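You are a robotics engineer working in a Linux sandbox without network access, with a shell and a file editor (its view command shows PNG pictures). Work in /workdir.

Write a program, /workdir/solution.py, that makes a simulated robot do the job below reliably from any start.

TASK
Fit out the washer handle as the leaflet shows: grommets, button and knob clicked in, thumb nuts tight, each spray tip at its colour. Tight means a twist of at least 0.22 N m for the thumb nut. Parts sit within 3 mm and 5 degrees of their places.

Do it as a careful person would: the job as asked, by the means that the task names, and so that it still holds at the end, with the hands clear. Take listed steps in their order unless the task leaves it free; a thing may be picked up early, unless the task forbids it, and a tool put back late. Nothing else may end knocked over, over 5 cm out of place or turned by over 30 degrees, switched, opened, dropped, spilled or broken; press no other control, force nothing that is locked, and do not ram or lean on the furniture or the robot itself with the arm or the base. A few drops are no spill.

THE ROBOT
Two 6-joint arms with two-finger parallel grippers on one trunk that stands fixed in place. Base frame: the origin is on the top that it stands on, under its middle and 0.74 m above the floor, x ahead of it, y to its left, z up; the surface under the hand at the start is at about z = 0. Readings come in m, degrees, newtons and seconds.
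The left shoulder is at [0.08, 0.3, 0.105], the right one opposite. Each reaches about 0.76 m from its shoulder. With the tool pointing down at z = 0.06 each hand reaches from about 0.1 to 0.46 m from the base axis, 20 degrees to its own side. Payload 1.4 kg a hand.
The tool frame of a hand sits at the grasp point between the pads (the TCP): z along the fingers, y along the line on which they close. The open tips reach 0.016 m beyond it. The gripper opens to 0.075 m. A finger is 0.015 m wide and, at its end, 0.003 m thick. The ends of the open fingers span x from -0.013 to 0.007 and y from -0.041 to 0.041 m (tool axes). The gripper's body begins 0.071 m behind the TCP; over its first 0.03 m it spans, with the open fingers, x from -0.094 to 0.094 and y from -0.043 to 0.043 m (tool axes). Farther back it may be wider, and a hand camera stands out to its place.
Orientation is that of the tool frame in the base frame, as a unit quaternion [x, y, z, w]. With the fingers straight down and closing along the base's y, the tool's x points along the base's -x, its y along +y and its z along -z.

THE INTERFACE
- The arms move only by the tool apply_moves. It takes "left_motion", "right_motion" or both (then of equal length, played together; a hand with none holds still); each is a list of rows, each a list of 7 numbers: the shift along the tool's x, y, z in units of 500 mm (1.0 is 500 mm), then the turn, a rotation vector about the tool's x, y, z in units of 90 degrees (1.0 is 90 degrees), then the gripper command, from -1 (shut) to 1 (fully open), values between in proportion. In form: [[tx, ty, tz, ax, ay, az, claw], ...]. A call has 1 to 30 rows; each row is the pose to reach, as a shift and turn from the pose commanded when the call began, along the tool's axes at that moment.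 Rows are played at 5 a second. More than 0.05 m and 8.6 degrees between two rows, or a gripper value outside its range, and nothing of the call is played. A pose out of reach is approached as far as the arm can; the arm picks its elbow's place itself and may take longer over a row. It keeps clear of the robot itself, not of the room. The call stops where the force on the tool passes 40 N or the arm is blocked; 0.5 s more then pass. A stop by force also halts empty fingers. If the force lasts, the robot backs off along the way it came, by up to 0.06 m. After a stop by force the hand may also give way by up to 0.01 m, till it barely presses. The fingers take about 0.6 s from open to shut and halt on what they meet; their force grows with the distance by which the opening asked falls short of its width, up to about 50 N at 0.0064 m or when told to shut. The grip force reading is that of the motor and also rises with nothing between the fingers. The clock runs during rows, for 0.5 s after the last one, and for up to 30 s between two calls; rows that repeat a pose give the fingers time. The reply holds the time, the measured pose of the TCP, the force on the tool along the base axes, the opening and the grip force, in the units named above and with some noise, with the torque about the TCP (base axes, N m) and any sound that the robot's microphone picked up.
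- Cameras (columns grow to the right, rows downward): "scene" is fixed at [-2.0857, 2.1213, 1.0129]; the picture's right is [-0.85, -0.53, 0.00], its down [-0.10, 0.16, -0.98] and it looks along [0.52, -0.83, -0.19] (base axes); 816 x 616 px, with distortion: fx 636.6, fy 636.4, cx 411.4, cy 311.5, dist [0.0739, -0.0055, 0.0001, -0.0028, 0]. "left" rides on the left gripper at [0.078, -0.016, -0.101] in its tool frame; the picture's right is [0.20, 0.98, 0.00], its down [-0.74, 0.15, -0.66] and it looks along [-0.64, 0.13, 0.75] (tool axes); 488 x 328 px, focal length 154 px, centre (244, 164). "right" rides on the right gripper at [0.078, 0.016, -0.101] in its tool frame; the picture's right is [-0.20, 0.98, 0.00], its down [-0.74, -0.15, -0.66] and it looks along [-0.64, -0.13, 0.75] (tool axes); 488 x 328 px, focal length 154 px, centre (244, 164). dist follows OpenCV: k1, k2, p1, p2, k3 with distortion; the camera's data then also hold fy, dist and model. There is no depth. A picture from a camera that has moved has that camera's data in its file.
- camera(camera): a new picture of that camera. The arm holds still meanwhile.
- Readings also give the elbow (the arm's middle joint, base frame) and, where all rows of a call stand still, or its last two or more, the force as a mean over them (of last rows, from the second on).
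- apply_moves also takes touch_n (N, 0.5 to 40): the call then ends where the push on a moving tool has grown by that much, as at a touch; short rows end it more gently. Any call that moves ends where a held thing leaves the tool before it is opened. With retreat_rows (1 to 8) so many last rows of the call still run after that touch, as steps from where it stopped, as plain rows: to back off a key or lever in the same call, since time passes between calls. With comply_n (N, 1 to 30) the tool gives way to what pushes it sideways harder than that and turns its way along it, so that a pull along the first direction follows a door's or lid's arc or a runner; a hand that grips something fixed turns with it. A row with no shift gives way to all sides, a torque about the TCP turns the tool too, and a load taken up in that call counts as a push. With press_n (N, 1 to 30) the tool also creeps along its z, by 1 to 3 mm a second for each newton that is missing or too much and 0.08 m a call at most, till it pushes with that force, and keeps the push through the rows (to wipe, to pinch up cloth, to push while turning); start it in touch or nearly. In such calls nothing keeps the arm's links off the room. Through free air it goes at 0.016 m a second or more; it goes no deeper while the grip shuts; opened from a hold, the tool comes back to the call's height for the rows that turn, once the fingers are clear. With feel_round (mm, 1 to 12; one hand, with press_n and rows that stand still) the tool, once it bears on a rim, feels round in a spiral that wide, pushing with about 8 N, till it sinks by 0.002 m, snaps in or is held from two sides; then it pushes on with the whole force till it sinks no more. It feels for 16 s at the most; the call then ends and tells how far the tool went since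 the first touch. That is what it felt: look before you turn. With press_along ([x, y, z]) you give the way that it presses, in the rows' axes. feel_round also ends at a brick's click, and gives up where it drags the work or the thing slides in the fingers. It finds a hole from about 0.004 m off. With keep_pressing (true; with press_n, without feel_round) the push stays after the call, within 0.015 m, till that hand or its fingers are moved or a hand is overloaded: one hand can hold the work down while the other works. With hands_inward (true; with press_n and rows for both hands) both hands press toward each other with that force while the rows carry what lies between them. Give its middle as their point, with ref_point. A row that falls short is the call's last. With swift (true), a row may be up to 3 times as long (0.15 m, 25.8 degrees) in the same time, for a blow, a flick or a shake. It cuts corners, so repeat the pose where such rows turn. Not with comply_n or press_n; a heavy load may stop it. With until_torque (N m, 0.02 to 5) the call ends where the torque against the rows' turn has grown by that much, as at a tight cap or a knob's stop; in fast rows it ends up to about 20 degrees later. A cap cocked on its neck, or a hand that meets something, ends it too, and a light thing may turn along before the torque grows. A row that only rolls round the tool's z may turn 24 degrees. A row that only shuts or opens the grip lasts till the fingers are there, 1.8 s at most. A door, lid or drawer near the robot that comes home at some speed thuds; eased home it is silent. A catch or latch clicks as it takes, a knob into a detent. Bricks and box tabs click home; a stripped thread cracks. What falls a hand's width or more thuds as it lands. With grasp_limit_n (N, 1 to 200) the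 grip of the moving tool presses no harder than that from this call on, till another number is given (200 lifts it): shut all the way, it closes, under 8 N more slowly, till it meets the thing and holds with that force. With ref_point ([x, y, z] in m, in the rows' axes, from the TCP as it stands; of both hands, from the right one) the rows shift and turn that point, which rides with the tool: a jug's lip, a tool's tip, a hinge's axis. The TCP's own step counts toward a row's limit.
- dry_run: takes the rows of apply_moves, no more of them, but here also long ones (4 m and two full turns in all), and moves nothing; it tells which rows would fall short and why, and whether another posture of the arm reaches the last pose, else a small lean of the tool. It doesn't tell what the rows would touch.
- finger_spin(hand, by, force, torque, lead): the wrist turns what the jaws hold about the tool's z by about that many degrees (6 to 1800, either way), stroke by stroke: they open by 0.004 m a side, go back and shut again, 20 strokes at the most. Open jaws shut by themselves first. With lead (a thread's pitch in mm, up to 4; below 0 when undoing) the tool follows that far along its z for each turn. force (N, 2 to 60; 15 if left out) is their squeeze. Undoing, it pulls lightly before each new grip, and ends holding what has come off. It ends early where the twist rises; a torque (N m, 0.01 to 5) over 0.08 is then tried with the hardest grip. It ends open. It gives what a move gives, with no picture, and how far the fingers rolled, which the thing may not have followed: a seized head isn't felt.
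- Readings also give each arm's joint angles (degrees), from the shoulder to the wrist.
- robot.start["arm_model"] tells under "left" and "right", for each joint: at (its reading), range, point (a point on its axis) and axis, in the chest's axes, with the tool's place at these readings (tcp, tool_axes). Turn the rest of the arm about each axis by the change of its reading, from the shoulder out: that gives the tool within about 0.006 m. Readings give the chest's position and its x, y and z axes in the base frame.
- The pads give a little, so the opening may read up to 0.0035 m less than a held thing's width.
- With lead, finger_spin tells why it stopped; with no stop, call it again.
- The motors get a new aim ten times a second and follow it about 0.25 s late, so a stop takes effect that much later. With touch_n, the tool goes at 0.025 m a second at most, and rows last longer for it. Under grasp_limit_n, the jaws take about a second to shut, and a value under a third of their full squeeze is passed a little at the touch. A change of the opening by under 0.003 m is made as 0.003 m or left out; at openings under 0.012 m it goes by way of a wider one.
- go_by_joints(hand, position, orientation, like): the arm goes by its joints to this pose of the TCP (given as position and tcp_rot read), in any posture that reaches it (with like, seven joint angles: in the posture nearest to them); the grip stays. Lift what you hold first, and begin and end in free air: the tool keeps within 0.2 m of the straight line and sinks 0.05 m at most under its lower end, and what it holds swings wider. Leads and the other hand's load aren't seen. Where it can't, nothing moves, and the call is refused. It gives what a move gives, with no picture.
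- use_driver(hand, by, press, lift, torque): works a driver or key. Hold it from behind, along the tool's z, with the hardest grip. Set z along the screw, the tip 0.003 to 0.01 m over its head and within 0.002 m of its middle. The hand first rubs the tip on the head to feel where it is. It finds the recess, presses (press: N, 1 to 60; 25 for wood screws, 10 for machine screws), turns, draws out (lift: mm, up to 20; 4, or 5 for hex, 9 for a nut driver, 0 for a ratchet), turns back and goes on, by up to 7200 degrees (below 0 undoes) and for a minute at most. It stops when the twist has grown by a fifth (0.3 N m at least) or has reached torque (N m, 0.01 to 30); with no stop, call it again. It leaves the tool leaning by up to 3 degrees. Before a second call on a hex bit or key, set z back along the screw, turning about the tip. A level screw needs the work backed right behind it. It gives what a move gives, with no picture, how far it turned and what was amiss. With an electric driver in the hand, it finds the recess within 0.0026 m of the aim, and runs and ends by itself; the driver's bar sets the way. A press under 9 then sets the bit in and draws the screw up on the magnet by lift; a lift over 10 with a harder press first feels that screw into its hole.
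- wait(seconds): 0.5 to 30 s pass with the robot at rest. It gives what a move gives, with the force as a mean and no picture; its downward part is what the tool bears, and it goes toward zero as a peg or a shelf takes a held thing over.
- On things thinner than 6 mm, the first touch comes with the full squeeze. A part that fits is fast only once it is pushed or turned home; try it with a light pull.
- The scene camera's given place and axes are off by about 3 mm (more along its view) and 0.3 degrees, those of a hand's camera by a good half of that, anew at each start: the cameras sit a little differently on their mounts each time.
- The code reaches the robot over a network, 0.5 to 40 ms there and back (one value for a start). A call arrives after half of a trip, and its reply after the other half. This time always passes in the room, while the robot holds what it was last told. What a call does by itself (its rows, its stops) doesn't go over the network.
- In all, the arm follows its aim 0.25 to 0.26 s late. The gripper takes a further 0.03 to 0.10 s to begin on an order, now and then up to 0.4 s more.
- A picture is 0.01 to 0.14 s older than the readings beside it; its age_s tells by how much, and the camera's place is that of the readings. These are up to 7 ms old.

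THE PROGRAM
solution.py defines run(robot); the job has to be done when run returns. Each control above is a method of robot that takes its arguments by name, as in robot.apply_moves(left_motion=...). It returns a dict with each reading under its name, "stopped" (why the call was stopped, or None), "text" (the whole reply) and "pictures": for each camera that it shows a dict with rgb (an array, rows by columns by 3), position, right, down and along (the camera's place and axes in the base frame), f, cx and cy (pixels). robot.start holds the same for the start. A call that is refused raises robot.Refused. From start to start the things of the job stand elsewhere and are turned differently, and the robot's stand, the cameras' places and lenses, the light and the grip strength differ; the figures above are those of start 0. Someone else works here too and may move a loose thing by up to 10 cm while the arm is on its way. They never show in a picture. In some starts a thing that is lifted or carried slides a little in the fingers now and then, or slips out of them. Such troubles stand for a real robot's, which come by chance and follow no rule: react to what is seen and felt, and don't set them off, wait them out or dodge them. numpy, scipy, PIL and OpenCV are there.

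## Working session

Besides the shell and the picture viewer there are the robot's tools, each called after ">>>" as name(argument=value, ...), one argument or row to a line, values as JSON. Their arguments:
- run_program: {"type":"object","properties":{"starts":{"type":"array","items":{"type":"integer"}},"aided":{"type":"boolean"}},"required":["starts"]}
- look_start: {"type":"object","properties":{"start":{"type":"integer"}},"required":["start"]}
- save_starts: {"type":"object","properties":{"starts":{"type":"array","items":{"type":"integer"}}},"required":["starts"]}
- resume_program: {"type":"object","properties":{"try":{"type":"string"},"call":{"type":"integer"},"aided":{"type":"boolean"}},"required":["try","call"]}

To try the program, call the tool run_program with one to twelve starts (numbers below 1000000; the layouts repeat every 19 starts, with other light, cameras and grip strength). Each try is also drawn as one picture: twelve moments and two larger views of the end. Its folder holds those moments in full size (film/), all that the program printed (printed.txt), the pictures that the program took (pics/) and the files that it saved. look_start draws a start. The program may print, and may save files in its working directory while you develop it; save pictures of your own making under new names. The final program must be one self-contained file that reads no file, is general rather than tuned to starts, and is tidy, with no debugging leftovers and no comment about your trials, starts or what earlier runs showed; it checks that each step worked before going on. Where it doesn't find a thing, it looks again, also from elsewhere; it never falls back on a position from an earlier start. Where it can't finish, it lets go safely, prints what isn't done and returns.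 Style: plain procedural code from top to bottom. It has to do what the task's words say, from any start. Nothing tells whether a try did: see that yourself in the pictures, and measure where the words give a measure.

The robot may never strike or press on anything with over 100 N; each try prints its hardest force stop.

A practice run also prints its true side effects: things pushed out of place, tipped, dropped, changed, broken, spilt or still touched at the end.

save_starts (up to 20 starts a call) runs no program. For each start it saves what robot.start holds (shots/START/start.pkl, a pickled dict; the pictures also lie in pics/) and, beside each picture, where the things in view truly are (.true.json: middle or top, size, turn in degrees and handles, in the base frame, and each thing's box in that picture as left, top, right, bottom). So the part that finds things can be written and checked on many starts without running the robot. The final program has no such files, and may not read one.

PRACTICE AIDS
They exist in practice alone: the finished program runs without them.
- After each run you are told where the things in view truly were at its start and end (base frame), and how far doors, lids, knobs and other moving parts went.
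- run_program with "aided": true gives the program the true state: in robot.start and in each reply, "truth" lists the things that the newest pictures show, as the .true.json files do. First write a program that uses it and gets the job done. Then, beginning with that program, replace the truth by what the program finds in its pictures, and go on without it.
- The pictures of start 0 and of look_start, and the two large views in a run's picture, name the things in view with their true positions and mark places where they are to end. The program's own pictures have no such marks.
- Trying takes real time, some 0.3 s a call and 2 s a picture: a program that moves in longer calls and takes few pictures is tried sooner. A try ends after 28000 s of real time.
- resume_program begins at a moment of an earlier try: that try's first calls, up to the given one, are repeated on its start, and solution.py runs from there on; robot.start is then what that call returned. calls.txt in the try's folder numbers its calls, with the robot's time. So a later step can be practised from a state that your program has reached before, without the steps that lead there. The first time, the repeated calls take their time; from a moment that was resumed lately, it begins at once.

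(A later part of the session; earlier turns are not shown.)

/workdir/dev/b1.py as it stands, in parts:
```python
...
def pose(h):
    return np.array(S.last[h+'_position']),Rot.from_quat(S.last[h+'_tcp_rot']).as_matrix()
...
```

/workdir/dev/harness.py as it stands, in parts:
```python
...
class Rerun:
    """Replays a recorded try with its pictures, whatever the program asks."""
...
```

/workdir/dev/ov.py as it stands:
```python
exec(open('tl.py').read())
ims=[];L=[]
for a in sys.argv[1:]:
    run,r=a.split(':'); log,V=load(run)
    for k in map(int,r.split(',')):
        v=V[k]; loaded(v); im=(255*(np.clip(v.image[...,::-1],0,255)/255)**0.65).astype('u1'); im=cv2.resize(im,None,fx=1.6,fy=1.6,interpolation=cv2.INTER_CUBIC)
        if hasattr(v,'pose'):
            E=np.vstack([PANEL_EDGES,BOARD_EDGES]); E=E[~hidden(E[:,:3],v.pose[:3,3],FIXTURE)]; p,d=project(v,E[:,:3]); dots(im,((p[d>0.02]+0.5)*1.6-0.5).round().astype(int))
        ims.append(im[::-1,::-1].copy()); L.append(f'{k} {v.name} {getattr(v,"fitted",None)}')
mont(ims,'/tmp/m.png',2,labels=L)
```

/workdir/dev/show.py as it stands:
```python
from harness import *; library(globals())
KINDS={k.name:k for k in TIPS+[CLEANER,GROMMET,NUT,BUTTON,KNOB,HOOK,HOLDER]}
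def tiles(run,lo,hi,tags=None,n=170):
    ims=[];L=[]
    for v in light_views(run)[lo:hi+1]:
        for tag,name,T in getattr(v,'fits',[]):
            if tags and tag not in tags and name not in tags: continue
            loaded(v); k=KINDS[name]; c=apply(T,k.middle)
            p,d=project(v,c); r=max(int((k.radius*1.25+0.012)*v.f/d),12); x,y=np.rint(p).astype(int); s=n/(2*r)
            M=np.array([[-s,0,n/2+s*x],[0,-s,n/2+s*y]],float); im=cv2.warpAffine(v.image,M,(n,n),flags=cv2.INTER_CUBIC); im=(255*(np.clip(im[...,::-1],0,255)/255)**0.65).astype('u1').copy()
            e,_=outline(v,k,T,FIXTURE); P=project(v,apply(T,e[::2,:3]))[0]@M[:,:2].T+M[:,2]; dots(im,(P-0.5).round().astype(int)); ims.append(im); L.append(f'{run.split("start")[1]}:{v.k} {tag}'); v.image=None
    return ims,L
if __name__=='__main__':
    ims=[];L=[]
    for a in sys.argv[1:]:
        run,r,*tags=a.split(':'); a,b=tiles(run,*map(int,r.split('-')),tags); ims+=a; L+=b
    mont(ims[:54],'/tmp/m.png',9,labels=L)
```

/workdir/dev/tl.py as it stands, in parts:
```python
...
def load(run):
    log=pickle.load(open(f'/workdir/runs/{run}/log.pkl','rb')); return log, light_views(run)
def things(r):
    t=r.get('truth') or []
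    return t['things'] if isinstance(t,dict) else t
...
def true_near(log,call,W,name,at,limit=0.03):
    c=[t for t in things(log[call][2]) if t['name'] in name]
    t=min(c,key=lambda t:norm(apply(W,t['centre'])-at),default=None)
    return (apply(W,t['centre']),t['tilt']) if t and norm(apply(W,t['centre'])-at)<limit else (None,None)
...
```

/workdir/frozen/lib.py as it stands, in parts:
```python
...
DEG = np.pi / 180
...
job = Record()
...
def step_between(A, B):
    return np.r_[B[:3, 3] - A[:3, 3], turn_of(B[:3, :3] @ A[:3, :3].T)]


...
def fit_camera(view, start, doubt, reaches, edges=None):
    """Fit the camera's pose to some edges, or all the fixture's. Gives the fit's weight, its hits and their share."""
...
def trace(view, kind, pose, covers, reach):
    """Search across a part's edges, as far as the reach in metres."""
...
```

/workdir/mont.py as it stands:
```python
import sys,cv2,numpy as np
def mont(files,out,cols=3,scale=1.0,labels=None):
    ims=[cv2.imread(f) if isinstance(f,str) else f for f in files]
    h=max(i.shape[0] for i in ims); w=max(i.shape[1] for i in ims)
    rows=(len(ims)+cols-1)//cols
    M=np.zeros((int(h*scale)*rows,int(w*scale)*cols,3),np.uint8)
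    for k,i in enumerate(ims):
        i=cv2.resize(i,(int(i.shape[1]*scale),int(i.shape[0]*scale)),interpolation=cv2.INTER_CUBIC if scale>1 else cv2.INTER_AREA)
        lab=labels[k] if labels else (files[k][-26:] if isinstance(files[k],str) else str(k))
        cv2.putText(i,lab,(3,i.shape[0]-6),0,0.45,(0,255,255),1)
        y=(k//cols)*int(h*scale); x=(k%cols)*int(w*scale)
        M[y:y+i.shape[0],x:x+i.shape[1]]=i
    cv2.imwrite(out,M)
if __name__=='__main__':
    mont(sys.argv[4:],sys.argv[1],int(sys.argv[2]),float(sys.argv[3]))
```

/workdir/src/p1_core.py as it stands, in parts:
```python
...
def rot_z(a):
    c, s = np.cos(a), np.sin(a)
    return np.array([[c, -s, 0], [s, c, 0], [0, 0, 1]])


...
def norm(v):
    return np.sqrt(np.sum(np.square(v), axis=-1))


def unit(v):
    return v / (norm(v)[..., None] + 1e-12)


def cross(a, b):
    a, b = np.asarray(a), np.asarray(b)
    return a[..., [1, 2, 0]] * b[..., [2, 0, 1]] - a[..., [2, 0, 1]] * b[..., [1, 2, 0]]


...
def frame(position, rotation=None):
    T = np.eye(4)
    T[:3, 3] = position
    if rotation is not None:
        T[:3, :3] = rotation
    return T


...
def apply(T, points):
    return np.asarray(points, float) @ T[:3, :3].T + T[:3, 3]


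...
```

```bash
cd /workdir
grep -n "green\|NO WAY" runs/022_start35/notes.txt | cut -c1-420 | head -12; echo ======; sed -n '/== thumb nut/,$p' runs/022_start36/notes.txt | cut -c1-700 | sed 's/UNFIT [0-9]* [0-9.]* //g' | head -60
```

```text
1:#64 v24 UNFIT 6 0.86 UNFIT 18 0.67 UNFIT 81 0.43 stock 24 missing ['green spray tip']
16:#338 v84 stock 5 missing ['green spray tip']
54:#946 v189 examine green spray tip 0.64 [-189.3 -340.8 16.9] t180
55:#949 v189 STOP right hand out of reach, approached as far as the arm can: row 3 (row 3: the arm would meet the robot's body; short by 0.006 m and 2.0 degrees) NO WAY to pick
56:#951 v189 STOP right hand out of reach, approached as far as the arm can: row 9 (row 9: the arm would meet the robot's body; short by 0.009 m and 0.0 degrees) NO WAY to pick
57:#954 v189 STOP right hand out of reach, approached as far as the arm can: row 7 (row 7: the arm would meet the robot's body; short by 0.021 m and 2.0 degrees) NO WAY to pick
58:#956 v189 STOP right hand out of reach, approached as far as the arm can: row 10 (row 10: the arm would meet the robot's body; short by 0.01 m and 0.0 degrees) NO WAY to pick
59:#959 v189 STOP right hand out of reach, approached as far as the arm can: row 7 (row 7: the arm would meet the robot's body; short by 0.007 m and 1.0 degrees) NO WAY to pick
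60:#961 v189 STOP right hand out of reach, approached as far as the arm can: row 2 (row 2: the arm would meet the robot's body; short by 0.004 m and 4.0 degrees) NO WAY to pick
61:#963 v189 STOP right hand out of reach, approached as far as the arm can: row 4 (row 4: the arm would meet the robot's body; short by 0.021 m and 2.0 degrees) NO WAY to pick
62:#965 v189 STOP right hand out of reach, approached as far as the arm can: row 9 (row 9: the arm would meet the robot's body; short by 0.011 m and 0.0 degrees) NO WAY to pick
63:#975 v192 UNFIT 21 0.38 pick green spray tip right 28.6 lean20 0.25 [-0.2 -0.2 0.0] examine green spray tip 0.65 [-189.1 -340.7 16.8] t179
======
#659 v139 == thumb nut True 884
#681 v144 pick thumb nut left 1.0 lean8 0.89 [2.5 0.2 0.0] e [-0.5 -0.3 0.9] w32.5 grip 0.78 [-0.4 0.7 0.0] hand 0.68 hand 0.66 enter [0.7 0.0 -2.1] t1.9 hand 0.74 urged [-0.1 -0.0 -7.4] 4:-0.2
#784 v150 seen1 0.78 [0.1 0.1 7.0] t0 strokes left 2.5 0 120 0.04 0.02 0.01 0.05 -0.03 -0.02 -0.09 -0.00 0.03 0.02 -0.05 -0.01 -0.07 -0.02 -0.00 -0.06 0.07 -0.04 0.41 free 0.03
#791 v153 realign 3 [0.7 0.1] 0.26
#791 v153 == thumb nut True 1120
#797 v155 examine red spray tip 0.84 [17.8 -382.9 23.0] t89
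#878 v164 pick red spray tip right 8.6 lean41 0.77 [-0.3 0.9 -0.5] e [-0.1 -0.1 1.3] w19.0 grip 0.66 [0.4 0.4 -0.0] hand 0.69 OFF 2.2 hand 0.72 OFF 2.6 hand 0.76 OFF 6.2 hand 0.60 OFF 7.2 hand 0.66 OFF 7.2 NOT ENTERED 4.7 down rack 2 [-4.3 -339.6 16.0] t0 2.7 hand 0.48 hand 0.39 enter [-2.6 -0.5 -11.1] t1.7
#885 v167 realign 3 [1.1 -2.0] -0.13
#928 v175 pick red spray tip right 6.2 lean40 0.77 [-0.7 -0.7 0.0] e [-1.1 0.1 -0.1] w19.3 grip 0.40 [-0.2 0.4 -0.0] hand 0.55 hand 0.38 enter [0.9 -0.5 -1.2] t0.9 hand 0.35 urged [-0.2 -1.4 -4.5] hand 0.39 hand 0.44 enter [1.1 0.2 -1.5] t0.4 hand 0.36 urged [-0.4 -0.8 -5.1] 4:10.6 8:1.2
#941 v180 seen1 0.00 [0.0 0.0 0.0] t0 seen2 0.00 [0.0 0.0 0.0] t0 examine red spray tip 0.13 [55.7 98.7 56.1] t84
#957 v186 stock 6 missing []
#962 v188 examine red spray tip 0.69 [17.3 83.6 58.0] t94
#1004 v196 pick red spray tip right 14.7 lean46 0.68 [-0.2 -0.6 0.5] e [-0.7 -0.3 0.0] w19.3 grip 0.42 [-0.1 -0.0 -0.2] down rack 0 [-104.1 -341.5 16.0] t0 3.5 hand 0.68 hand 0.70 enter [-2.4 3.9 -1.1] t10.6 hand 0.69 urged [-0.6 1.1 -2.5] hand 0.67 OFF 1.2 hand 0.72 hand 0.67 enter [0.5 2.0 -9.7] t9.4
#1032 v200 pick red spray tip left 4.9 lean32 0.79 [5.1 0.6 0.0] e [-0.0 -1.1 -0.2] w19.0 grip 0.06 [0.5 1.1 -0.2] hand 0.52 hand 0.31 enter [-3.0 1.5 -15.2] t2.7 4:-7.7 8:-5.6
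#1041 v205 seen1 0.10 [0.0 -0.1 -2.7] t1 seen2 0.10 [-0.2 -0.0 2.3] t0 examine red spray tip 0.46 [53.0 110.8 57.4] t94
#1055 v208 pick red spray tip left 15.9 lean2 0.41 [0.2 -0.9 -0.4] e [-0.3 -0.7 -1.1] w19.3 grip 0.28 [0.1 0.2 -0.0] down 1 1.0 [84.5 297.4 25.3] t96 0.8 hand 0.30 [0.1 -0.2 -0.8] 0
#1060 v210 examine red spray tip 0.92 [69.6 317.2 29.3] t0
#1084 v214 pick red spray tip left 1.1 lean0 0.74 [0.3 -0.4 -0.1] e [-0.8 0.7 -1.1] w19.3 grip 0.77 [-0.0 0.2 -0.0] hand 0.75 hand 0.75 enter [-2.8 1.1 -12.1] t1.9 4:-8.3 8:-5.7
#1093 v219 seen1 0.12 [-0.3 0.0 6.7] t1 seen2 0.11 [0.1 0.0 -3.0] t1 examine red spray tip 0.37 [55.6 98.6 62.2] t180
#1105 v225 stock 6 missing ['red spray tip']
#1138 v239 stock 14 missing ['red spray tip']
#1163 v247 stock 8 missing ['red spray tip']
#1221 v267 stock 20 missing ['red spray tip']
#1280 v290 stock 23 missing []
#1284 v292 examine red spray tip 0.56 [52.8 95.0 54.0] t1
#1304 v296 pick red spray tip left 1.6 lean1 0.73 [1.5 6.4 -0.1] e [-0.5 -0.2 1.2] w19.3 grip 0.68 [-0.8 0.8 -0.1] hand 0.73 hand 0.76 enter [-2.6 0.3 -14.0] t2.4 4:-0.9 8:-1.0
#1314 v301 seen1 0.10 [0.0 -0.1 3.7] t0 seen2 0.11 [-0.1 0.2 1.4] t0 examine red spray tip 0.34 [51.2 93.6 63.8] t133
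#1331 v308 stock 7 missing ['red spray tip']
#1365 v322 stock 14 missing ['red spray tip']
#1383 v330 stock 8 missing ['red spray tip']
#1448 v352 stock 22 missing ['red spray tip']
#1508 v375 stock 23 missing []
#1514 v377 examine red spray tip 0.42 [61.8 106.2 54.3] t86
#1536 v385 stock 8 missing ['red spray tip']
#1573 v400 stock 15 missing ['red spray tip']
#1596 v408 stock 8 missing []
#1602 v410 examine red spray tip 0.37 [56.5 96.2 59.9] t146
#1612 v414 stock 4 missing ['red spray tip']
#1650 v429 stock 15 missing ['red spray tip']
#1672 v438 stock 9 missing ['red spray tip']
#1726 v457 stock 19 missing ['red spray tip']
#1785 v479 stock 22 missing ['red spray tip']
#1785 v479 == red spray tip False 2930
#1789 v481 examine yellow spray tip 0.90 [108.4 -371.2 29.5] t0
#1812 v485 pick yellow spray tip right 4.7 lean32 0.82 [0.1 0.4 0.1] e [0.6 -0.6 0.7] w19.0 grip 0.52 [-0.2 -0.6 -0.1] hand 0.50 hand 0.29 enter [-0.5 -1.2 -9.4] t2.5 4:-1.5 8:-1.2
#1813 v486 seen1 0.87 [-0.0 -0.2 -0.1] t1
#1813 v486 == yellow spray tip True 2970
#1815 v486 STOP right hand out of reach, approached as far as the arm can: row 1 (row 1: the arm would meet the robot's body; short by 0.023 m and 5.0 degrees) NO WAY to pick
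#1818 v486 STOP right hand out of reach, approached as far as the arm can: row 3 (row 3: the arm would meet the robot's body; short by 0.023 m and 4.0 degrees) NO WAY to pick
#1820 v486 STOP right hand out of reach, approached as far as the arm can: row 4 (row 4: the arm would meet the robot's body; short by 0.021 m and 6.0 degrees) NO WAY to pick
#1823 v486 STOP right hand out of reach, approached as far as the arm can: row 5 (row 5: the arm would meet the robot's body; short by 0.016 m and 5.0 degrees) NO WAY to pick
#1823 v486 == green spray tip False 3000
#1823 v486 == white spray tip False 3000
#1823 v486 == blue spray tip False 3000
#1823 v486 == tip cleaner False 3000
#1833 v490 stop button seen3 0.52 [0.2 0.9 0.6] t5 soap knob seen3 0.87 [-0.1 0.0 0.1] t0 hose hook seen3 0.72 [-0.6 1.4 -0.2] t1 gun holder seen2 0.70 [-0.0 -0.3 -0.9] t1 thumb nut seen3 0.61 [-0.1 -0.2 0.7] t2 thumb nut seen2 0.89 [-0.1 0.0 0.4] t1 yellow spray tip seen3 0.65 [-0.0 0.1 0.3] t0
#1833 v490 == red spray tip False 3013
#1833 v490 == green spray tip False 3013
#1833 v490 == white spray tip False 3013
#1833 v490 == blue spray tip False 3013
```

```bash
cd /workdir; sed -n '2,22p' runs/022_start36/notes.txt | cut -c1-520 | sed 's/UNFIT [0-9]* [0-9.]* //g'; cd dev; cat > r2.py <<'EOF'
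exec(open('tl.py').read())
log,V=load('022_start36'); last=None
for i,(n,k,r) in enumerate(log[:1100]):
    g=[tuple(np.round(t['centre'],3).tolist())+(t['tilt'],) for t in things(r) if t['name']=='grommet' and norm(np.array(t['centre'][:2])-[0.375,0.19])<0.025]
    if g and g!=last: print(i,g,end='; ')
    last=g or last
EOF
python r2.py | cut -c1-2500
```

```text
#81 v27 pick grommet left 3.1 lean22 0.26 [1.4 -3.2 0.2] examine grommet 0.80 [-35.3 -263.1 20.0] t0
#100 v32 pick grommet left 3.0 lean24 0.81 [0.5 -2.3 0.0] e [-0.4 1.0 0.4] w23.5 grip 0.69 [0.0 -2.3 0.2] hand 0.62 hand 0.69 hand 0.54 [0.2 0.2 0.8] 0 enter [-0.7 0.8 -4.4] t0.7 2:0.9
#114 v34 seen1 0.44 [-0.1 -0.0 2.4] t1 push 5:7.2 11:-1.1 16:-1.8 20:-6.0 24:-16.9
#131 v36 seen1 0.35 [0.0 0.0 3.7] t1 push 5:-0.8 11:-0.7 16:-1.6 20:-4.3 24:-6.5 28:-7.3
#149 v38 seen1 0.49 [-0.1 0.0 1.1] t1 push 5:8.0 11:-0.5 16:-1.4 20:-3.3 24:-7.1 28:-7.6
#150 v39 seen1 0.57 [-0.1 0.0 -0.2] t1
#150 v39 == grommet True 259
#187 v46 pick grommet right 4.5 lean32 0.89 [0.4 0.3 -0.1] e [-1.0 0.6 0.3] w23.2 grip 0.75 [0.6 -0.3 0.0] hand 0.77 hand 0.61 hand 0.76 enter [1.6 -0.2 -1.7] t2.3 hand 0.75 hand 0.68 enter [0.4 0.4 -4.8] t1.4 2:-1.5
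#203 v48 seen1 0.86 [0.0 -0.0 1.0] t0 push 5:2.9 11:-1.2 16:-2.6 snap
#203 v48 == grommet True 319
#232 v53 pick grommet right 3.0 lean24 0.87 [-0.0 0.4 -0.1] e [-0.3 0.6 1.2] w24.1 grip 0.81 [0.5 -0.1 -0.0] STOP stopped in row 1 (right hand): the held thing left the tool; the commanded pose is now the measured one hand 0.68 hand 0.60 [-0.2 0.1 -0.9] 0 hand 0.71 enter [-0.4 -0.9 -5.5] t0.9 2:-1.6
#244 v55 seen1 0.88 [0.0 0.0 1.2] t0 push 5:-0.9 11:-2.5 16:-6.0 snap
#244 v55 == grommet True 363
#271 v62 pick grommet right 2.0 lean17 0.83 [0.1 0.7 -0.1] e [0.4 0.9 1.0] w23.5 grip 0.80 [1.1 -0.3 -0.0] hand 0.79 hand 0.70 hand 0.73 enter [0.5 0.6 -2.4] t1.2 hand 0.69 [0.2 0.0 0.6] 0 hand 0.58 enter [0.5 0.7 -2.8] t1.4 2:-1.8
#286 v64 seen1 0.89 [-0.0 -0.1 0.5] t0 push 5:-1.2 11:-0.9 16:-3.0 snap
#286 v64 == grommet True 405
#291 v66 examine grommet 0.83 [46.0 -309.1 19.1] t0
#312 v71 pick grommet right 1.6 lean8 0.83 [-0.2 0.3 -0.1] e [-1.0 0.3 0.4] w22.7 grip 0.73 [0.9 -0.6 -0.0] hand 0.75 hand 0.74 hand 0.80 enter [0.4 0.4 -2.6] t0.6 2:-1.1
#322 v73 seen1 0.84 [-0.0 0.1 0.6] t1 push 5:-0.6 11:-1.6 16:-2.8 snap
#322 v73 == grommet True 445
#327 v75 examine stop button 0.71 [22.5 348.9 23.7] t0
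89 [(0.368, 0.193, 0.065, 1)]; 91 [(0.371, 0.192, 0.065, 1)]; 92 [(0.369, 0.192, 0.053, 6)]; 94 [(0.369, 0.192, 0.053, 5)]; 98 [(0.372, 0.191, 0.052, 37)]; 103 [(0.372, 0.191, 0.051, 30)]; 106 [(0.372, 0.19, 0.051, 31)]; 107 [(0.372, 0.19, 0.051, 30)]; 110 [(0.372, 0.19, 0.051, 32)]; 111 [(0.372, 0.191, 0.055, 80)]; 112 [(0.369, 0.192, 0.056, 66)]; 113 [(0.371, 0.19, 0.053, 69)]; 118 [(0.371, 0.19, 0.053, 63)]; 119 [(0.371, 0.19, 0.053, 65)]; 121 [(0.372, 0.19, 0.053, 66)]; 122 [(0.371, 0.19, 0.052, 38)]; 123 [(0.372, 0.19, 0.051, 39)]; 124 [(0.371, 0.19, 0.051, 40)]; 125 [(0.371, 0.19, 0.051, 41)]; 126 [(0.371, 0.19, 0.051, 42)]; 127 [(0.371, 0.19, 0.051, 43)]; 129 [(0.371, 0.19, 0.051, 44)]; 130 [(0.371, 0.19, 0.051, 39)]; 134 [(0.371, 0.19, 0.051, 38)]; 136 [(0.372, 0.19, 0.051, 39)]; 138 [(0.372, 0.19, 0.051, 40)]; 140 [(0.372, 0.19, 0.051, 35)]; 141 [(0.372, 0.19, 0.05, 34)]; 142 [(0.372, 0.19, 0.05, 33)]; 143 [(0.372, 0.19, 0.05, 32)]; 144 [(0.373, 0.19, 0.05, 31)]; 145 [(0.373, 0.19, 0.05, 30)]; 179 [(0.373, 0.19, 0.05, 31)]; 455 [(0.373, 0.19, 0.05, 30)]; 508 [(0.373, 0.19, 0.05, 31)]; 512 [(0.373, 0.19, 0.05, 30)]; 514 [(0.373, 0.19, 0.05, 31)]; 568 [(0.372, 0.19, 0.05, 31)]; 611 [(0.372, 0.191, 0.05, 31)]; 689 [(0.371, 0.191, 0.05, 31)]; 711 [(0.371, 0.191, 0.05, 32)]; 714 [(0.371, 0.191, 0.05, 31)]; 719 [(0.371, 0.191, 0.05, 32)]; 813 [(0.371, 0.191, 0.05, 31)]; 836 [(0.371, 0.191, 0.05, 32)]; 895 [(0.371, 0.191, 0.05, 31)]; 903 [(0.371, 0.191, 0.05, 32)]; 907 [(0.371, 0.191, 0.05, 30)]; 909 [(0.372, 0.192, 0.063, 29)]; 910 [(0.371, 0.192, 0.05, 31)]; 917 [(0.371, 0.192, 0.05, 30)]; 921 [(0.372, 0.192, 0.05, 30)]; 924 [(0.372, 0.192, 0.052, 27)]; 925 [(0.373, 0.193, 0.055, 25)]; 
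```

```bash
cd /workdir; cat dev/e9.py; head -c 1500 runs/020_start17/printed.txt; ls runs/020_start17; cd dev; python show.py 022_start36:26-38 022_start36:165-180
```

```text
def experiment(robot):
    picture = robot.start["pictures"]["left"]
    job.robot, job.heard = robot, []
    job.left, job.right = job.arms = make_arm("left", 1), make_arm("right", -1)
    take_readings(robot.start); arm=job.right; arm.aim=arm.q
    play(arm,[solve_joints(-1,frame([0.25,-0.3,0.12],tool_axes(0)))]*2,0.032)
    R=[]; first=True
    for y,z in ((-0.296,0.035),(-0.2,0.02),(-0.296,0.02),(-0.39,0.02)):
      for heading in (-90,-60,-30,0,30,60,90):
        for pitch,roll in ((-30,0),(-15,0),(0,0),(15,0),(0,15),(0,-15)):
            xs=np.arange(0.175,0.06,-0.004); P=[frame([x,y,z],tool_axes(heading*DEG,pitch*DEG,roll*DEG)) for x in xs]
            S=inverse(chain(-1,arm.aim)[2]); rows=[np.r_[(S@T)[:3,3]/0.5,turn_of((S@T)[:3,:3])/(np.pi/2),arm.claw].tolist() for T in P]
            r=robot.r.dry_run(right_motion=rows); R.append((y,z,heading,pitch,roll,xs,r['text']))
            if first: print(r['text'][:900],list(r.keys())); first=False
    pickle.dump(R,open('dry.pkl','wb'))
LIGHT=[]
right hand would fall short: row 6, 7, 8, 9, 10, 11, 12, 13, 14, 15, 16, 17, 18, 19, 20, 21, 22, 23, 24, 25, 26, 27, 28, 29 (row 6: the arm would meet the robot's body; short by 0.007 m and 0.0 degrees; no clear posture reaches the last pose from here) ['stopped', 'text', 'right hand would fall short', 'truth', 'pictures']
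cpu 1 wall 121 MB 89
calls.txt
dry.pkl
film
film.png
light_views.pkl
log.pkl
pics
printed.txt
solution.py
```

View /tmp/m.png

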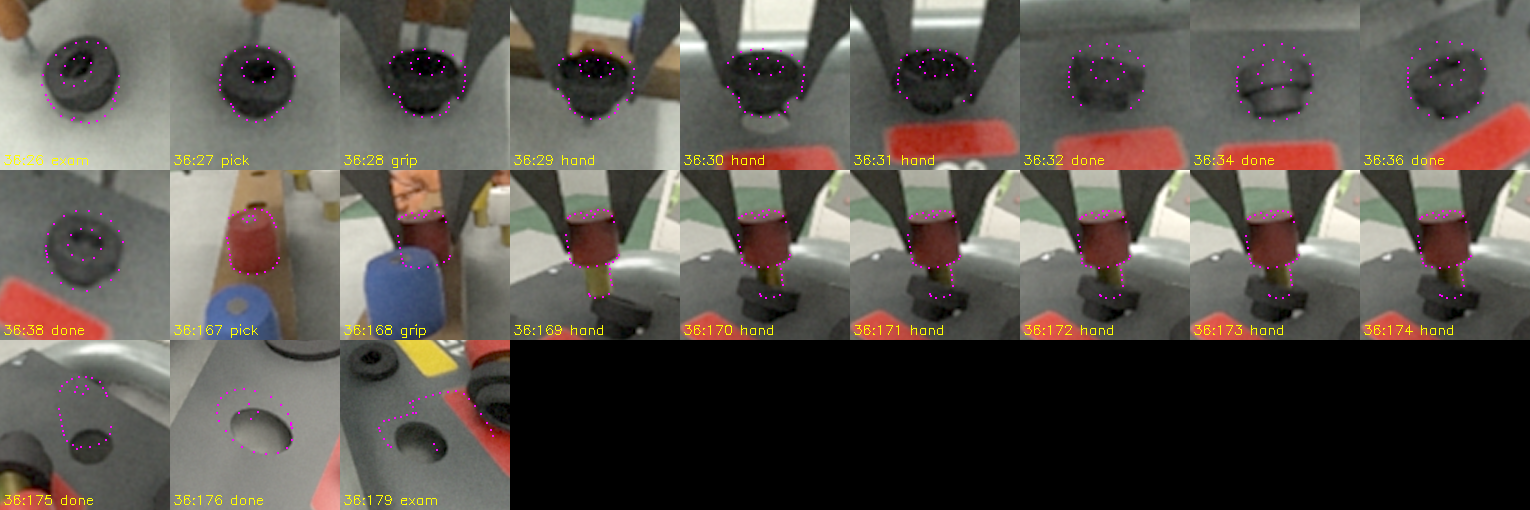

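```bash
cd /workdir/dev; cat te.py; cat > r2.py <<'EOF'
exec(open('tl.py').read())
import glob
for run in sorted(glob.glob('../runs/022*')):
    run=os.path.basename(run); log,V=load(run); h=[t for n,k,r in log[:60] for t in things(r) if t['name']=='washer handle'][-1]
    W=frame([0.024,0,0],rot_z(-(h['yaw']+90)*DEG))@frame(-np.array([*h['centre'][:2],0])); out=[]
    for v in V:
        for tag,name,T in getattr(v,'fits',[]):
            if name=='grommet' and tag in('pick','grip','hand'):
                at=apply(T,GROMMET.middle); p,tl=true_near(log,v.call,W,name,at,0.02)
                if p is None: p,tl=true_near(log,v.call-1,W,name,at,0.02)
                if p is not None:
                    e=(at-p)*1e3; s=unit((at-v.pose[:3,3])*[1,1,0]); out.append(('\n  '+v.name[0]+' ' if tag=='pick' else '')+'%s(%.0f %.0f %.0f)'%(tag[0],e@s,e@cross(UP,s),e[2]))
    print(run,' '.join(out))
EOF
python r2.py | sed 's/-0\b/0/g'
```

```text
exec(open('tl.py').read())
pat=sys.argv[1]
for run in sys.argv[2:]:
    log,V=load(run); W=work_of(log); line=''
    for v in V:
        for tag,name,T in getattr(v,'fits',[]):
            if pat not in name or tag not in('pick','grip','hand'): continue
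            k=KINDS[name]; at=apply(T,k.middle); p,tl=true_near(log,v.call,W,name,at)
            if tag=='pick':
                if line: print(line[:330])
                line=f'{run[9:]} v{v.k} {name[:3]} {v.name[0]} L{np.arccos(-v.tool[2,2])/DEG:.0f}'
            if p is None: line+=' ?'; continue
            s=unit((at-v.pose[:3,3])*[1,1,0]); e=(at-p)*1e3
            line+=f' {tag[0]}({e@s:.1f} {e@cross(UP,s):.1f} {e[2]:.1f}'+(f' t{tilt_of(T)/DEG:.0f}/{tl}' if tl>2 or tilt_of(T)>3*DEG else '')+')'
    print(line[:330])
022_start20 
  l p(1 2 -1) g(0 0 -1) h(1 1 0) h(-1 0 1) h(0 0 0) h(-1 0 0) 
  l p(2 2 -1) g(2 2 -1) h(2 2 -1) h(0 0 0) h(0 0 0) 
  r p(-1 0 -1) g(0 0 -1) h(0 0 0) h(0 0 0) h(1 0 -1) 
  r p(0 0 -1) g(0 0 -1) h(0 -1 0) h(-1 0 0) h(0 0 0) h(0 0 0) h(0 0 0) h(0 0 -1) 
  r p(0 0 -1) g(0 0 -1) 
  r p(0 0 -1) g(0 0 -1) h(0 0 0) h(-1 0 0) h(0 0 0) h(0 0 0) h(-1 0 0)
022_start22 
  r p(0 0 -1) g(-1 0 -1) h(0 1 1) h(0 0 0) h(0 1 1) h(0 1 1) h(0 0 0) h(-1 0 0) 
  r p(0 0 -1) g(0 0 -1) h(1 0 1) h(0 -1 0) h(0 0 0) h(0 0 0) h(-1 0 0) 
  r p(0 2 -1) g(1 0 -2) h(1 0 -2) h(1 -1 -1) h(0 0 -1) h(0 0 -1) 
  r p(0 0 0) g(0 1 -1) h(0 0 -1) h(0 -1 0) h(0 0 1) 
  r p(-1 0 -1) g(0 -1 -1) h(-1 0 0) h(0 0 0) h(0 0 0)
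022_start24 
  l p(0 1 -1) g(0 0 -1) h(1 0 1) h(0 0 0) h(0 0 -4) 
  l p(1 1 -1) g(1 0 -1) h(2 0 0) h(1 0 0) h(1 0 -1) 
  r p(0 0 -1) g(0 0 -1) h(1 -1 0) h(1 -1 0) h(1 -1 0) h(1 0 0) h(1 0 0) 
  r p(-1 0 -1) g(0 0 0) h(0 0 0) h(0 -1 0) h(0 0 1) 
  r p(-1 0 -1) g(0 0 -1) h(0 0 -1) h(0 0 0) h(0 0 -1)
022_start26 
  l p(3 4 -1) g(1 2 -1) h(2 1 1) h(-1 -1 0) h(-1 0 1) 
  l p(3 3 -1) g(2 1 -1) h(3 2 0) h(0 -1 0) h(1 -1 0) h(1 -1 0) h(1 -1 0) h(1 -1 0) h(1 -1 -1) h(1 0 -1) h(1 -1 -1) h(1 0 0) h(1 -1 -3) 
  r p(0 0 -1) g(0 0 -1) h(1 0 0) h(0 0 0) h(0 1 0) h(0 0 0) h(0 0 0) 
  r p(0 1 -1) g(-1 0 -1) h(1 0 0) h(0 0 0) h(-1 0 0) h(0 0 -1) 
  r p(0 2 -1) g(2 3 -1) h(1 0 -1) h(1 0 0) h(0 0 -1)
022_start27 
  l p(3 2 -1) g(3 1 -2) h(4 1 -1) h(1 0 -2) h(0 0 -2) 
  r p(2 1 -1) g(3 0 -1) h(2 1 0) h(0 1 0) h(0 1 -1) 
  r p(2 -1 -1) g(1 -2 -1) h(1 -2 0) h(0 0 -1) h(1 0 0) h(0 0 1) h(0 -1 0) 
  r p(1 -2 -1) g(2 -2 -1) h(1 -1 0) h(-1 0 0) h(-1 0 0) 
  r p(1 0 -1) g(-1 0 -1) h(-2 -1 1) h(-1 0 2) h(-1 0 1) h(-1 0 2) h(-1 0 1) h(-1 -1 1) h(-1 0 1) h(-1 0 1) h(-1 0 1) h(-1 0 1) h(-1 -1 1) h(-1 0 1) h(-1 -1 1) h(-1 -1 1) h(-1 0 1) h(-2 0 1) h(-1 -1 0) h(-4 -1 -1) 
  l p(4 0 0) g(6 0 0) h(5 1 1) h(1 0 0) h(1 0 -1)
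022_start29 
  l p(-1 0 0) g(0 0 -1) h(1 0 1) h(-1 0 1) h(0 0 0) 
  l p(0 0 -1) g(0 0 -1) h(1 0 1) h(0 0 0) h(0 0 -1) 
  l p(1 1 -1) g(0 0 -2) h(1 0 -1) h(0 -1 -1) h(0 -1 -2) h(1 0 -1) h(2 0 -1) 
  l p(1 1 -1) g(0 0 -1) h(0 0 0) h(0 0 -1) h(0 -1 -1) 
  l p(1 0 -2) g(1 -1 -2) h(0 -1 -1) h(1 -1 -2) h(1 -1 -2)
022_start33 
  r p(0 0 -1) g(1 0 -1) h(1 0 0) h(1 -1 0) h(0 0 -1) 
  r p(0 0 -1) g(0 -1 -1) h(0 0 1) h(0 0 0) h(0 -1 0) 
  r p(0 0 -1) g(0 0 -1) 
  r p(0 0 -1) g(0 -1 -1) 
  r p(0 0 -1) g(0 0 -1) h(0 0 0) h(-1 0 0) h(0 -1 0) 
  r p(-1 0 -1) g(0 -1 -1) h(0 0 -1) h(0 -1 0) h(0 0 0) 
  r p(3 -1 -5) 
  r p(0 0 -1) g(1 1 -1) h(0 1 -2) h(1 1 0) h(2 1 -3)
022_start35 
  l p(0 1 -1) g(0 0 -1) h(1 0 1) h(0 0 1) h(0 0 0) 
  l p(1 2 -1) g(1 0 -1) h(2 -1 2) h(0 0 0) h(0 0 0) 
  r p(0 0 -1) g(1 2 -1) h(2 2 0) h(3 -1 1) h(1 1 0) h(2 2 1) h(1 2 0) h(1 1 -1) h(2 1 0) h(1 1 -1) h(2 1 0) h(2 2 0) h(1 1 -1) h(2 1 -1) h(2 1 0) h(2 1 0) h(1 1 0) h(2 1 0) h(2 1 0) h(2 2 0) h(3 0 -2) 
  l p(1 0 -1) g(1 0 -1) h(1 0 0) h(0 0 0) h(0 0 0) h(0 0 -1) 
  r p(0 -1 -1) g(-1 -1 -1) h(0 0 1) 
  l p(0 0 -1) g(0 0 -1) h(1 0 0) h(0 0 0) h(0 0 -1) 
  l p(4 -1 -1) g(1 0 -2) h(0 0 -1) h(3 0 0) h(2 0 -1) h(2 -1 -2) h(1 0 -1) h(2 -1 -2) h(2 0 -2)
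022_start36 
  l p(5 -1 -2) 
  l p(6 5 0) g(8 3 0) h(8 4 0) h(6 -1 -3) h(6 0 -4) 
  r p(0 0 -1) g(0 0 -1) h(0 0 0) h(1 0 0) h(0 0 0) h(0 0 0) h(1 0 0) 
  r p(0 0 -1) g(0 0 -1) h(0 -1 1) h(-1 0 1) h(-1 0 0) 
  r p(-1 0 -1) g(0 0 -1) h(1 0 -1) h(1 0 -1) h(2 0 -1) h(1 -1 -1) h(2 0 -1) 
  r p(0 0 -1) g(0 -1 -1) h(0 -1 0) h(-1 0 0) h(0 -1 0)
022_start38 
  l p(1 -1 -1) g(2 -2 -1) h(2 -1 -1) h(-1 0 0) h(-1 1 0) 
  l p(1 0 -1) g(1 0 -1) h(1 0 -1) h(0 1 -1) h(0 0 -1) 
  l p(0 -1 -2) g(0 -2 -3) h(1 -2 -2) h(1 -2 -3) h(2 -1 -3) 
  l p(0 0 -1) g(0 -1 -1) h(1 0 0) h(-2 0 1) h(-2 0 -3) 
  l p(-1 -1 -2) g(0 -1 -2) h(-1 0 -1) h(1 -3 -3) 
  l p(0 0 -1) g(0 0 -1) h(0 0 0) h(-1 0 1) h(-1 0 0) h(-1 0 1) h(-2 0 0) h(-1 0 1) h(-1 0 0) h(-1 0 0) h(-2 0 0) h(-1 0 0) h(-1 0 0) h(-1 0 1) h(-1 0 0) h(-1 0 1)
```

```bash
cd /workdir/dev; sed -i 's/fx=1.6,fy=1.6/fx=1.25,fy=1.25/; s/(p\[d>0.02\]+0.5)\*1.6/(p[d>0.02]+0.5)*1.25/' ov.py; grep -h "pick grommet left" ../runs/022_start2[67]/notes.txt ../runs/022_start36/notes.txt | cut -c1-130; python ov.py 022_start36:24,27,28,30
```

```text
#101 v30 pick grommet left 3.8 lean24 0.90 [5.1 0.5 -0.1] e [0.5 -1.1 -0.9] w23.3 grip 0.79 [-0.7 1.7 -0.3] hand 0.75 hand 0.67 [0
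#178 v45 pick grommet left 2.9 lean24 0.86 [4.6 -0.4 0.0] e [0.2 -0.7 0.5] w23.6 grip 0.76 [-0.9 1.4 -0.2] hand 0.72 hand 0.66 han
#99 v30 pick grommet left 2.5 lean16 0.91 [2.4 0.3 -0.0] e [-0.3 -0.4 -0.9] w23.2 grip 0.79 [1.2 -1.6 0.1] hand 0.81 hand 0.70 [0.
#387 v87 pick grommet left 1.2 lean8 0.82 [1.6 0.3 -0.0] e [-0.3 0.8 0.2] w24.3 UNFIT 33 0.30 grip 0.77 [0.4 -2.2 0.1] UNFIT 33 0.
#81 v27 UNFIT 16 0.14 pick grommet left 3.1 lean22 0.26 [1.4 -3.2 0.2] UNFIT 28 0.25 UNFIT 31 0.24 examine grommet 0.80 [-35.3 -26
#100 v32 UNFIT 47 0.32 pick grommet left 3.0 lean24 0.81 [0.5 -2.3 0.0] e [-0.4 1.0 0.4] w23.5 UNFIT 41 0.36 grip 0.69 [0.0 -2.3 0
```

View /tmp/m.png

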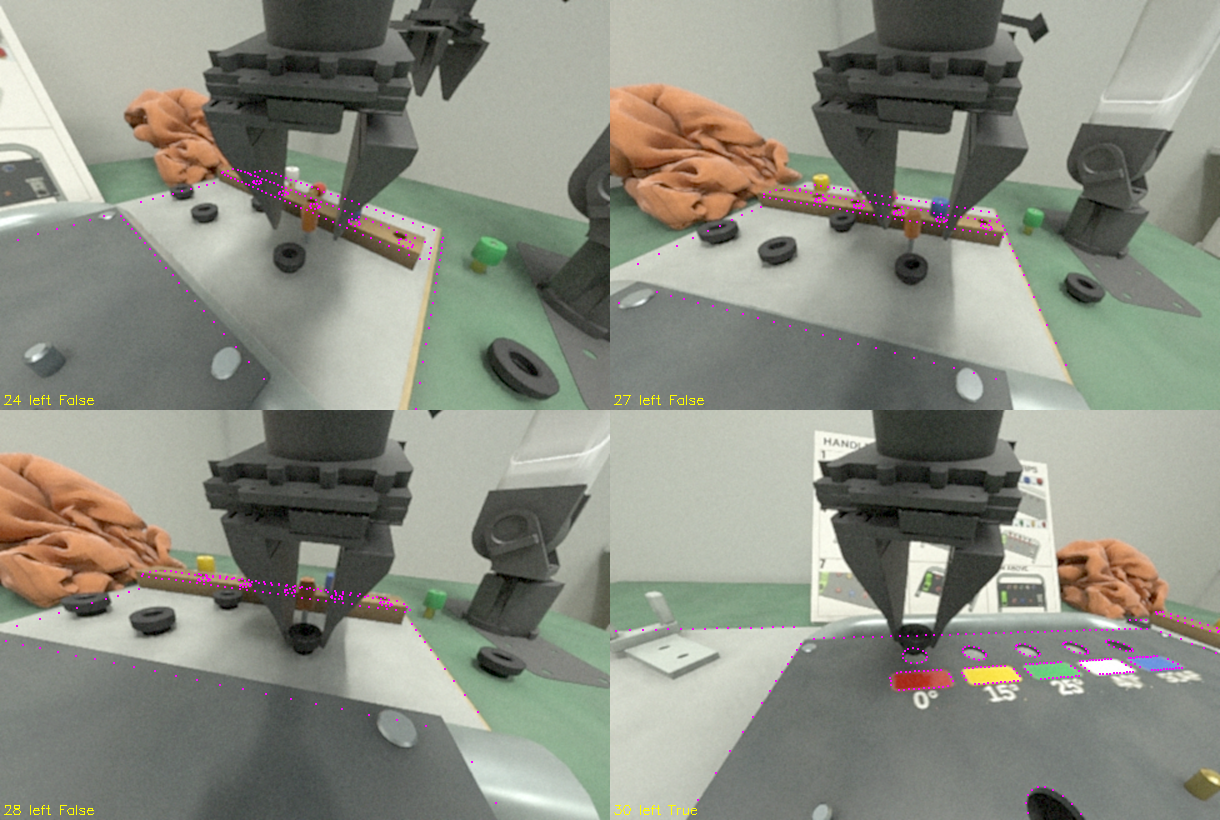

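```bash
cd /workdir/dev; cat > r3.py <<'EOF'
from harness import *
exec(open('/workdir/frozen/lib.py').read())
def note(*a,**k): pass
import copy
_look=look; N=[0]
def look(arm,learn=True):
    v=_look(arm,learn)
    if not v.fitted:
        e=v.pose; o=[]
        for loose,reaches in ((2,(3,2,1.5)),(12,(9,6,4,3,2,1.5)),(30,(14,9,6,4,3,2,1.5))):
            w=copy.copy(v); w.pose=e; H,h,s=fit_camera(w,e,v.doubt*loose,reaches); d=step_between(e,w.pose); o.append('%d %.2f [%s] %.1f'%(h,s,' '.join('%.0f'%x for x in d[:3]*1e3),norm(d[3:])/DEG))
        print('v%d'%(job.robot.k-1),arm.name[0],e[:3,3].round(2),'sd %.1f'%(np.sqrt(np.trace(v.doubt[:3,:3]))*1e3),' | '.join(o),flush=True)
    return v
try: run(Rerun(sys.argv[1],int(sys.argv[2])))
except Rerun.End: pass
EOF
(python r3.py 022_start36 330 > /tmp/a.txt & python r3.py 022_start38 700 > /tmp/b.txt; wait); cat /tmp/a.txt; echo; cat /tmp/b.txt
```

```text
v4 l [-0.16  0.28  0.19] sd 2.4 89 0.25 [-0 0 1] 0.4 | 241 0.67 [3 2 3] 0.1 | 240 0.66 [3 2 3] 0.1
v10 l [-0.13  0.18  0.16] sd 1.8 19 0.37 [0 1 0] 0.4 | 38 0.73 [2 2 2] 0.4 | 40 0.77 [7 4 1] 0.2
v12 l [0.04 0.3  0.21] sd 2.0 20 0.57 [0 -1 -0] 0.2 | 27 0.77 [2 -1 0] 0.2 | 27 0.77 [2 -1 0] 0.3
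v16 l [-0.15  0.46  0.23] sd 2.0 1 0.20 [-0 0 -0] 0.0 | 3 1.00 [-0 1 -0] 0.2 | 3 1.00 [-0 1 -0] 0.2
v17 l [-0.03 -0.18  0.19] sd 2.1 27 0.17 [-1 -0 1] 0.1 | 123 0.77 [-5 -0 -3] 0.5 | 121 0.76 [-5 -0 -3] 0.5
v22 r [-0.25 -0.28  0.16] sd 1.5 132 0.43 [1 0 -1] 0.3 | 231 0.73 [-1 1 3] 0.4 | 237 0.75 [-1 1 3] 0.4
v24 l [-0.11 -0.17  0.14] sd 1.9 16 0.14 [1 -0 0] 0.1 | 95 0.81 [-3 1 -3] 0.4 | 96 0.81 [-3 1 -4] 0.4
v25 l [-0.09 -0.25  0.15] sd 2.2 28 0.25 [0 1 1] 0.2 | 91 0.78 [-5 1 -2] 0.9 | 93 0.79 [-5 1 -2] 0.9
v26 l [-0.01 -0.16  0.12] sd 2.1 29 0.23 [-0 -0 -0] 0.1 | 112 0.83 [-3 2 -2] 0.5 | 111 0.82 [-3 2 -2] 0.5
v27 l [-0.05 -0.14  0.14] sd 2.0 50 0.34 [-1 -0 0] 0.0 | 124 0.87 [-3 1 -3] 0.4 | 125 0.87 [-3 1 -3] 0.4
v28 l [-0.05 -0.15  0.1 ] sd 2.0 42 0.37 [0 -0 0] 0.1 | 97 0.90 [-3 1 -3] 0.6 | 101 0.93 [-4 1 -3] 0.6
v29 l [-0.05 -0.15  0.13] sd 2.0 45 0.32 [-1 -0 0] 0.1 | 124 0.91 [-3 1 -3] 0.3 | 124 0.91 [-4 1 -3] 0.3
v73 l [-0.06  0.34  0.11] sd 1.4 22 0.92 [0 0 0] 0.2 | 21 0.88 [0 1 0] 0.4 | 23 0.96 [0 1 0] 0.4
v74 l [0.01 0.29 0.12] sd 1.5 19 0.76 [-0 -0 -0] 0.1 | 24 0.96 [1 -0 1] 0.3 | 24 0.96 [2 0 1] 0.6

v14 l [0.01 0.34 0.21] sd 1.7 15 0.71 [-0 0 0] 0.1 | 17 0.81 [-1 0 0] 0.3 | 18 0.86 [-0 0 0] 0.3
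v16 l [0.08 0.27 0.2 ] sd 1.5 19 0.63 [-0 0 -0] 0.1 | 24 0.80 [-1 1 0] 0.3 | 24 0.80 [-1 1 0] 0.4
v20 r [-0.14 -0.39  0.22] sd 1.4 49 0.28 [0 0 -1] 0.2 | 120 0.66 [1 3 3] 0.5 | 139 0.77 [0 -7 -3] 1.9
v56 l [0.04 0.21 0.16] sd 1.1 19 0.59 [-0 0 0] 0.0 | 30 0.97 [-1 -1 1] 0.4 | 30 0.97 [-1 -1 1] 0.6
v58 l [0.04 0.21 0.14] sd 1.1 21 0.78 [0 0 0] 0.1 | 28 1.00 [-0 -2 1] 0.2 | 28 1.00 [0 -2 1] 0.2
v75 l [0.05 0.27 0.11] sd 1.2 19 0.76 [0 0 0] 0.1 | 25 1.00 [-0 1 1] 0.3 | 25 1.00 [-1 1 1] 0.4
v76 l [0.06 0.38 0.13] sd 1.2 11 0.48 [0 -0 0] 0.1 | 22 0.96 [1 -1 1] 0.4 | 23 1.00 [1 -1 1] 0.5
v78 l [0.09 0.24 0.11] sd 1.2 7 0.29 [-0 -0 -0] 0.1 | 21 0.91 [-1 1 0] 0.3 | 21 0.91 [-1 1 -0] 0.4
v79 l [0.02 0.32 0.11] sd 1.2 19 0.79 [0 0 1] 0.3 | 22 0.92 [0 1 1] 0.4 | 22 0.92 [0 1 1] 0.4
v80 l [0.03 0.29 0.18] sd 1.2 24 0.83 [-0 -0 -0] 0.1 | 29 1.00 [-0 -1 -1] 0.2 | 29 1.00 [-1 -1 -1] 0.4
v81 l [0.05 0.35 0.14] sd 1.2 22 1.00 [-0 -0 -0] 0.2 | 22 1.00 [0 0 -0] 0.3 | 22 1.00 [0 0 -0] 0.3
v82 l [0.09 0.25 0.12] sd 1.2 9 0.38 [0 0 0] 0.0 | 19 0.79 [-0 0 1] 0.5 | 19 0.79 [-0 0 0] 0.5
v83 l [0.09 0.26 0.18] sd 1.2 22 0.61 [-0 -0 -0] 0.1 | 32 0.86 [-2 -1 -0] 0.2 | 33 0.89 [-2 -1 -0] 0.1
v84 l [0.01 0.34 0.12] sd 1.2 19 0.86 [0 -0 0] 0.1 | 20 0.91 [0 -0 -0] 0.2 | 20 0.91 [0 -1 -0] 0.3
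v85 l [0.12 0.31 0.15] sd 1.3 20 0.71 [0 0 0] 0.1 | 25 0.89 [0 -1 1] 0.2 | 25 0.89 [0 -1 1] 0.2
v86 l [0.02 0.33 0.18] sd 1.2 25 0.66 [-0 -0 -0] 0.1 | 32 0.84 [-1 -1 2] 0.5 | 32 0.84 [-1 -2 2] 0.5
v87 l [0.08 0.26 0.11] sd 1.2 10 0.38 [-0 -0 -0] 0.1 | 26 1.00 [-2 1 0] 0.4 | 24 0.92 [-2 1 0] 0.4
v88 l [0.01 0.37 0.13] sd 1.2 21 0.88 [0 -0 -0] 0.1 | 22 0.92 [0 -1 -0] 0.3 | 22 0.92 [0 -1 -0] 0.4
v90 l [0.02 0.28 0.1 ] sd 1.2 12 0.52 [-0 0 0] 0.1 | 23 1.00 [-1 1 -0] 0.3 | 23 1.00 [-1 1 -0] 0.3
v91 l [0.04 0.38 0.13] sd 1.2 23 0.96 [0 0 0] 0.2 | 24 1.00 [0 0 0] 0.2 | 24 1.00 [0 0 0] 0.2
v93 l [0.05 0.25 0.09] sd 1.2 19 0.70 [0 0 0] 0.1 | 27 1.00 [-0 1 1] 0.3 | 27 1.00 [-0 1 1] 0.3
v94 l [0.11 0.32 0.15] sd 1.2 19 0.70 [-1 1 0] 0.1 | 26 0.96 [1 -1 2] 0.2 | 26 0.96 [1 -1 2] 0.2
v96 l [0.15 0.28 0.14] sd 1.2 25 0.96 [1 0 1] 0.1 | 25 0.96 [1 0 1] 0.1 | 25 0.96 [0 1 1] 0.2
v107 l [0.19 0.4  0.14] sd 1.3 15 0.65 [0 -0 -0] 0.1 | 22 0.96 [-1 -0 1] 0.5 | 22 0.96 [-1 -0 1] 0.5
v108 l [0.09 0.35 0.11] sd 1.2 6 0.43 [-0 -0 -0] 0.0 | 12 0.86 [0 1 1] 0.2 | 12 0.86 [0 1 1] 0.2
v115 l [-0.15  0.23  0.11] sd 1.2 8 0.57 [0 -0 -0] 0.0 | 15 1.00 [1 -0 -1] 0.2 | 15 1.00 [1 -0 -1] 0.2
v116 l [-0.27  0.3   0.13] sd 1.2 10 0.36 [1 -0 1] 0.1 | 25 0.96 [-2 -0 -2] 0.3 | 25 0.96 [-2 -0 -2] 0.3
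v118 l [-0.2   0.42  0.16] sd 1.3 25 0.93 [-1 0 -0] 0.1 | 28 1.00 [-0 -2 -1] 0.4 | 29 1.00 [3 -2 1] 0.5
v119 l [-0.04  0.24  0.09] sd 1.2 15 0.31 [0 0 0] 0.2 | 31 0.65 [-2 -3 2] 0.5 | 32 0.67 [-2 -3 1] 0.6
v127 l [0.04 0.45 0.16] sd 1.2 9 0.33 [-0 0 -0] 0.1 | 26 1.00 [-1 -3 1] 0.3 | 27 1.00 [-1 -3 1] 0.3
v128 l [-0.05  0.39  0.17] sd 1.2 23 0.70 [0 -1 -0] 0.1 | 32 0.97 [-1 -2 0] 0.1 | 32 0.97 [-1 -2 0] 0.1
v129 l [-0.05  0.39  0.13] sd 1.1 25 0.83 [0 1 1] 0.2 | 30 1.00 [0 -2 0] 0.3 | 29 0.97 [0 -2 0] 0.3
v135 l [-0.13  0.25  0.14] sd 1.1 13 0.37 [-0 -0 -0] 0.1 | 29 0.83 [2 -0 -1] 0.1 | 39 0.97 [3 -3 2] 0.6
```

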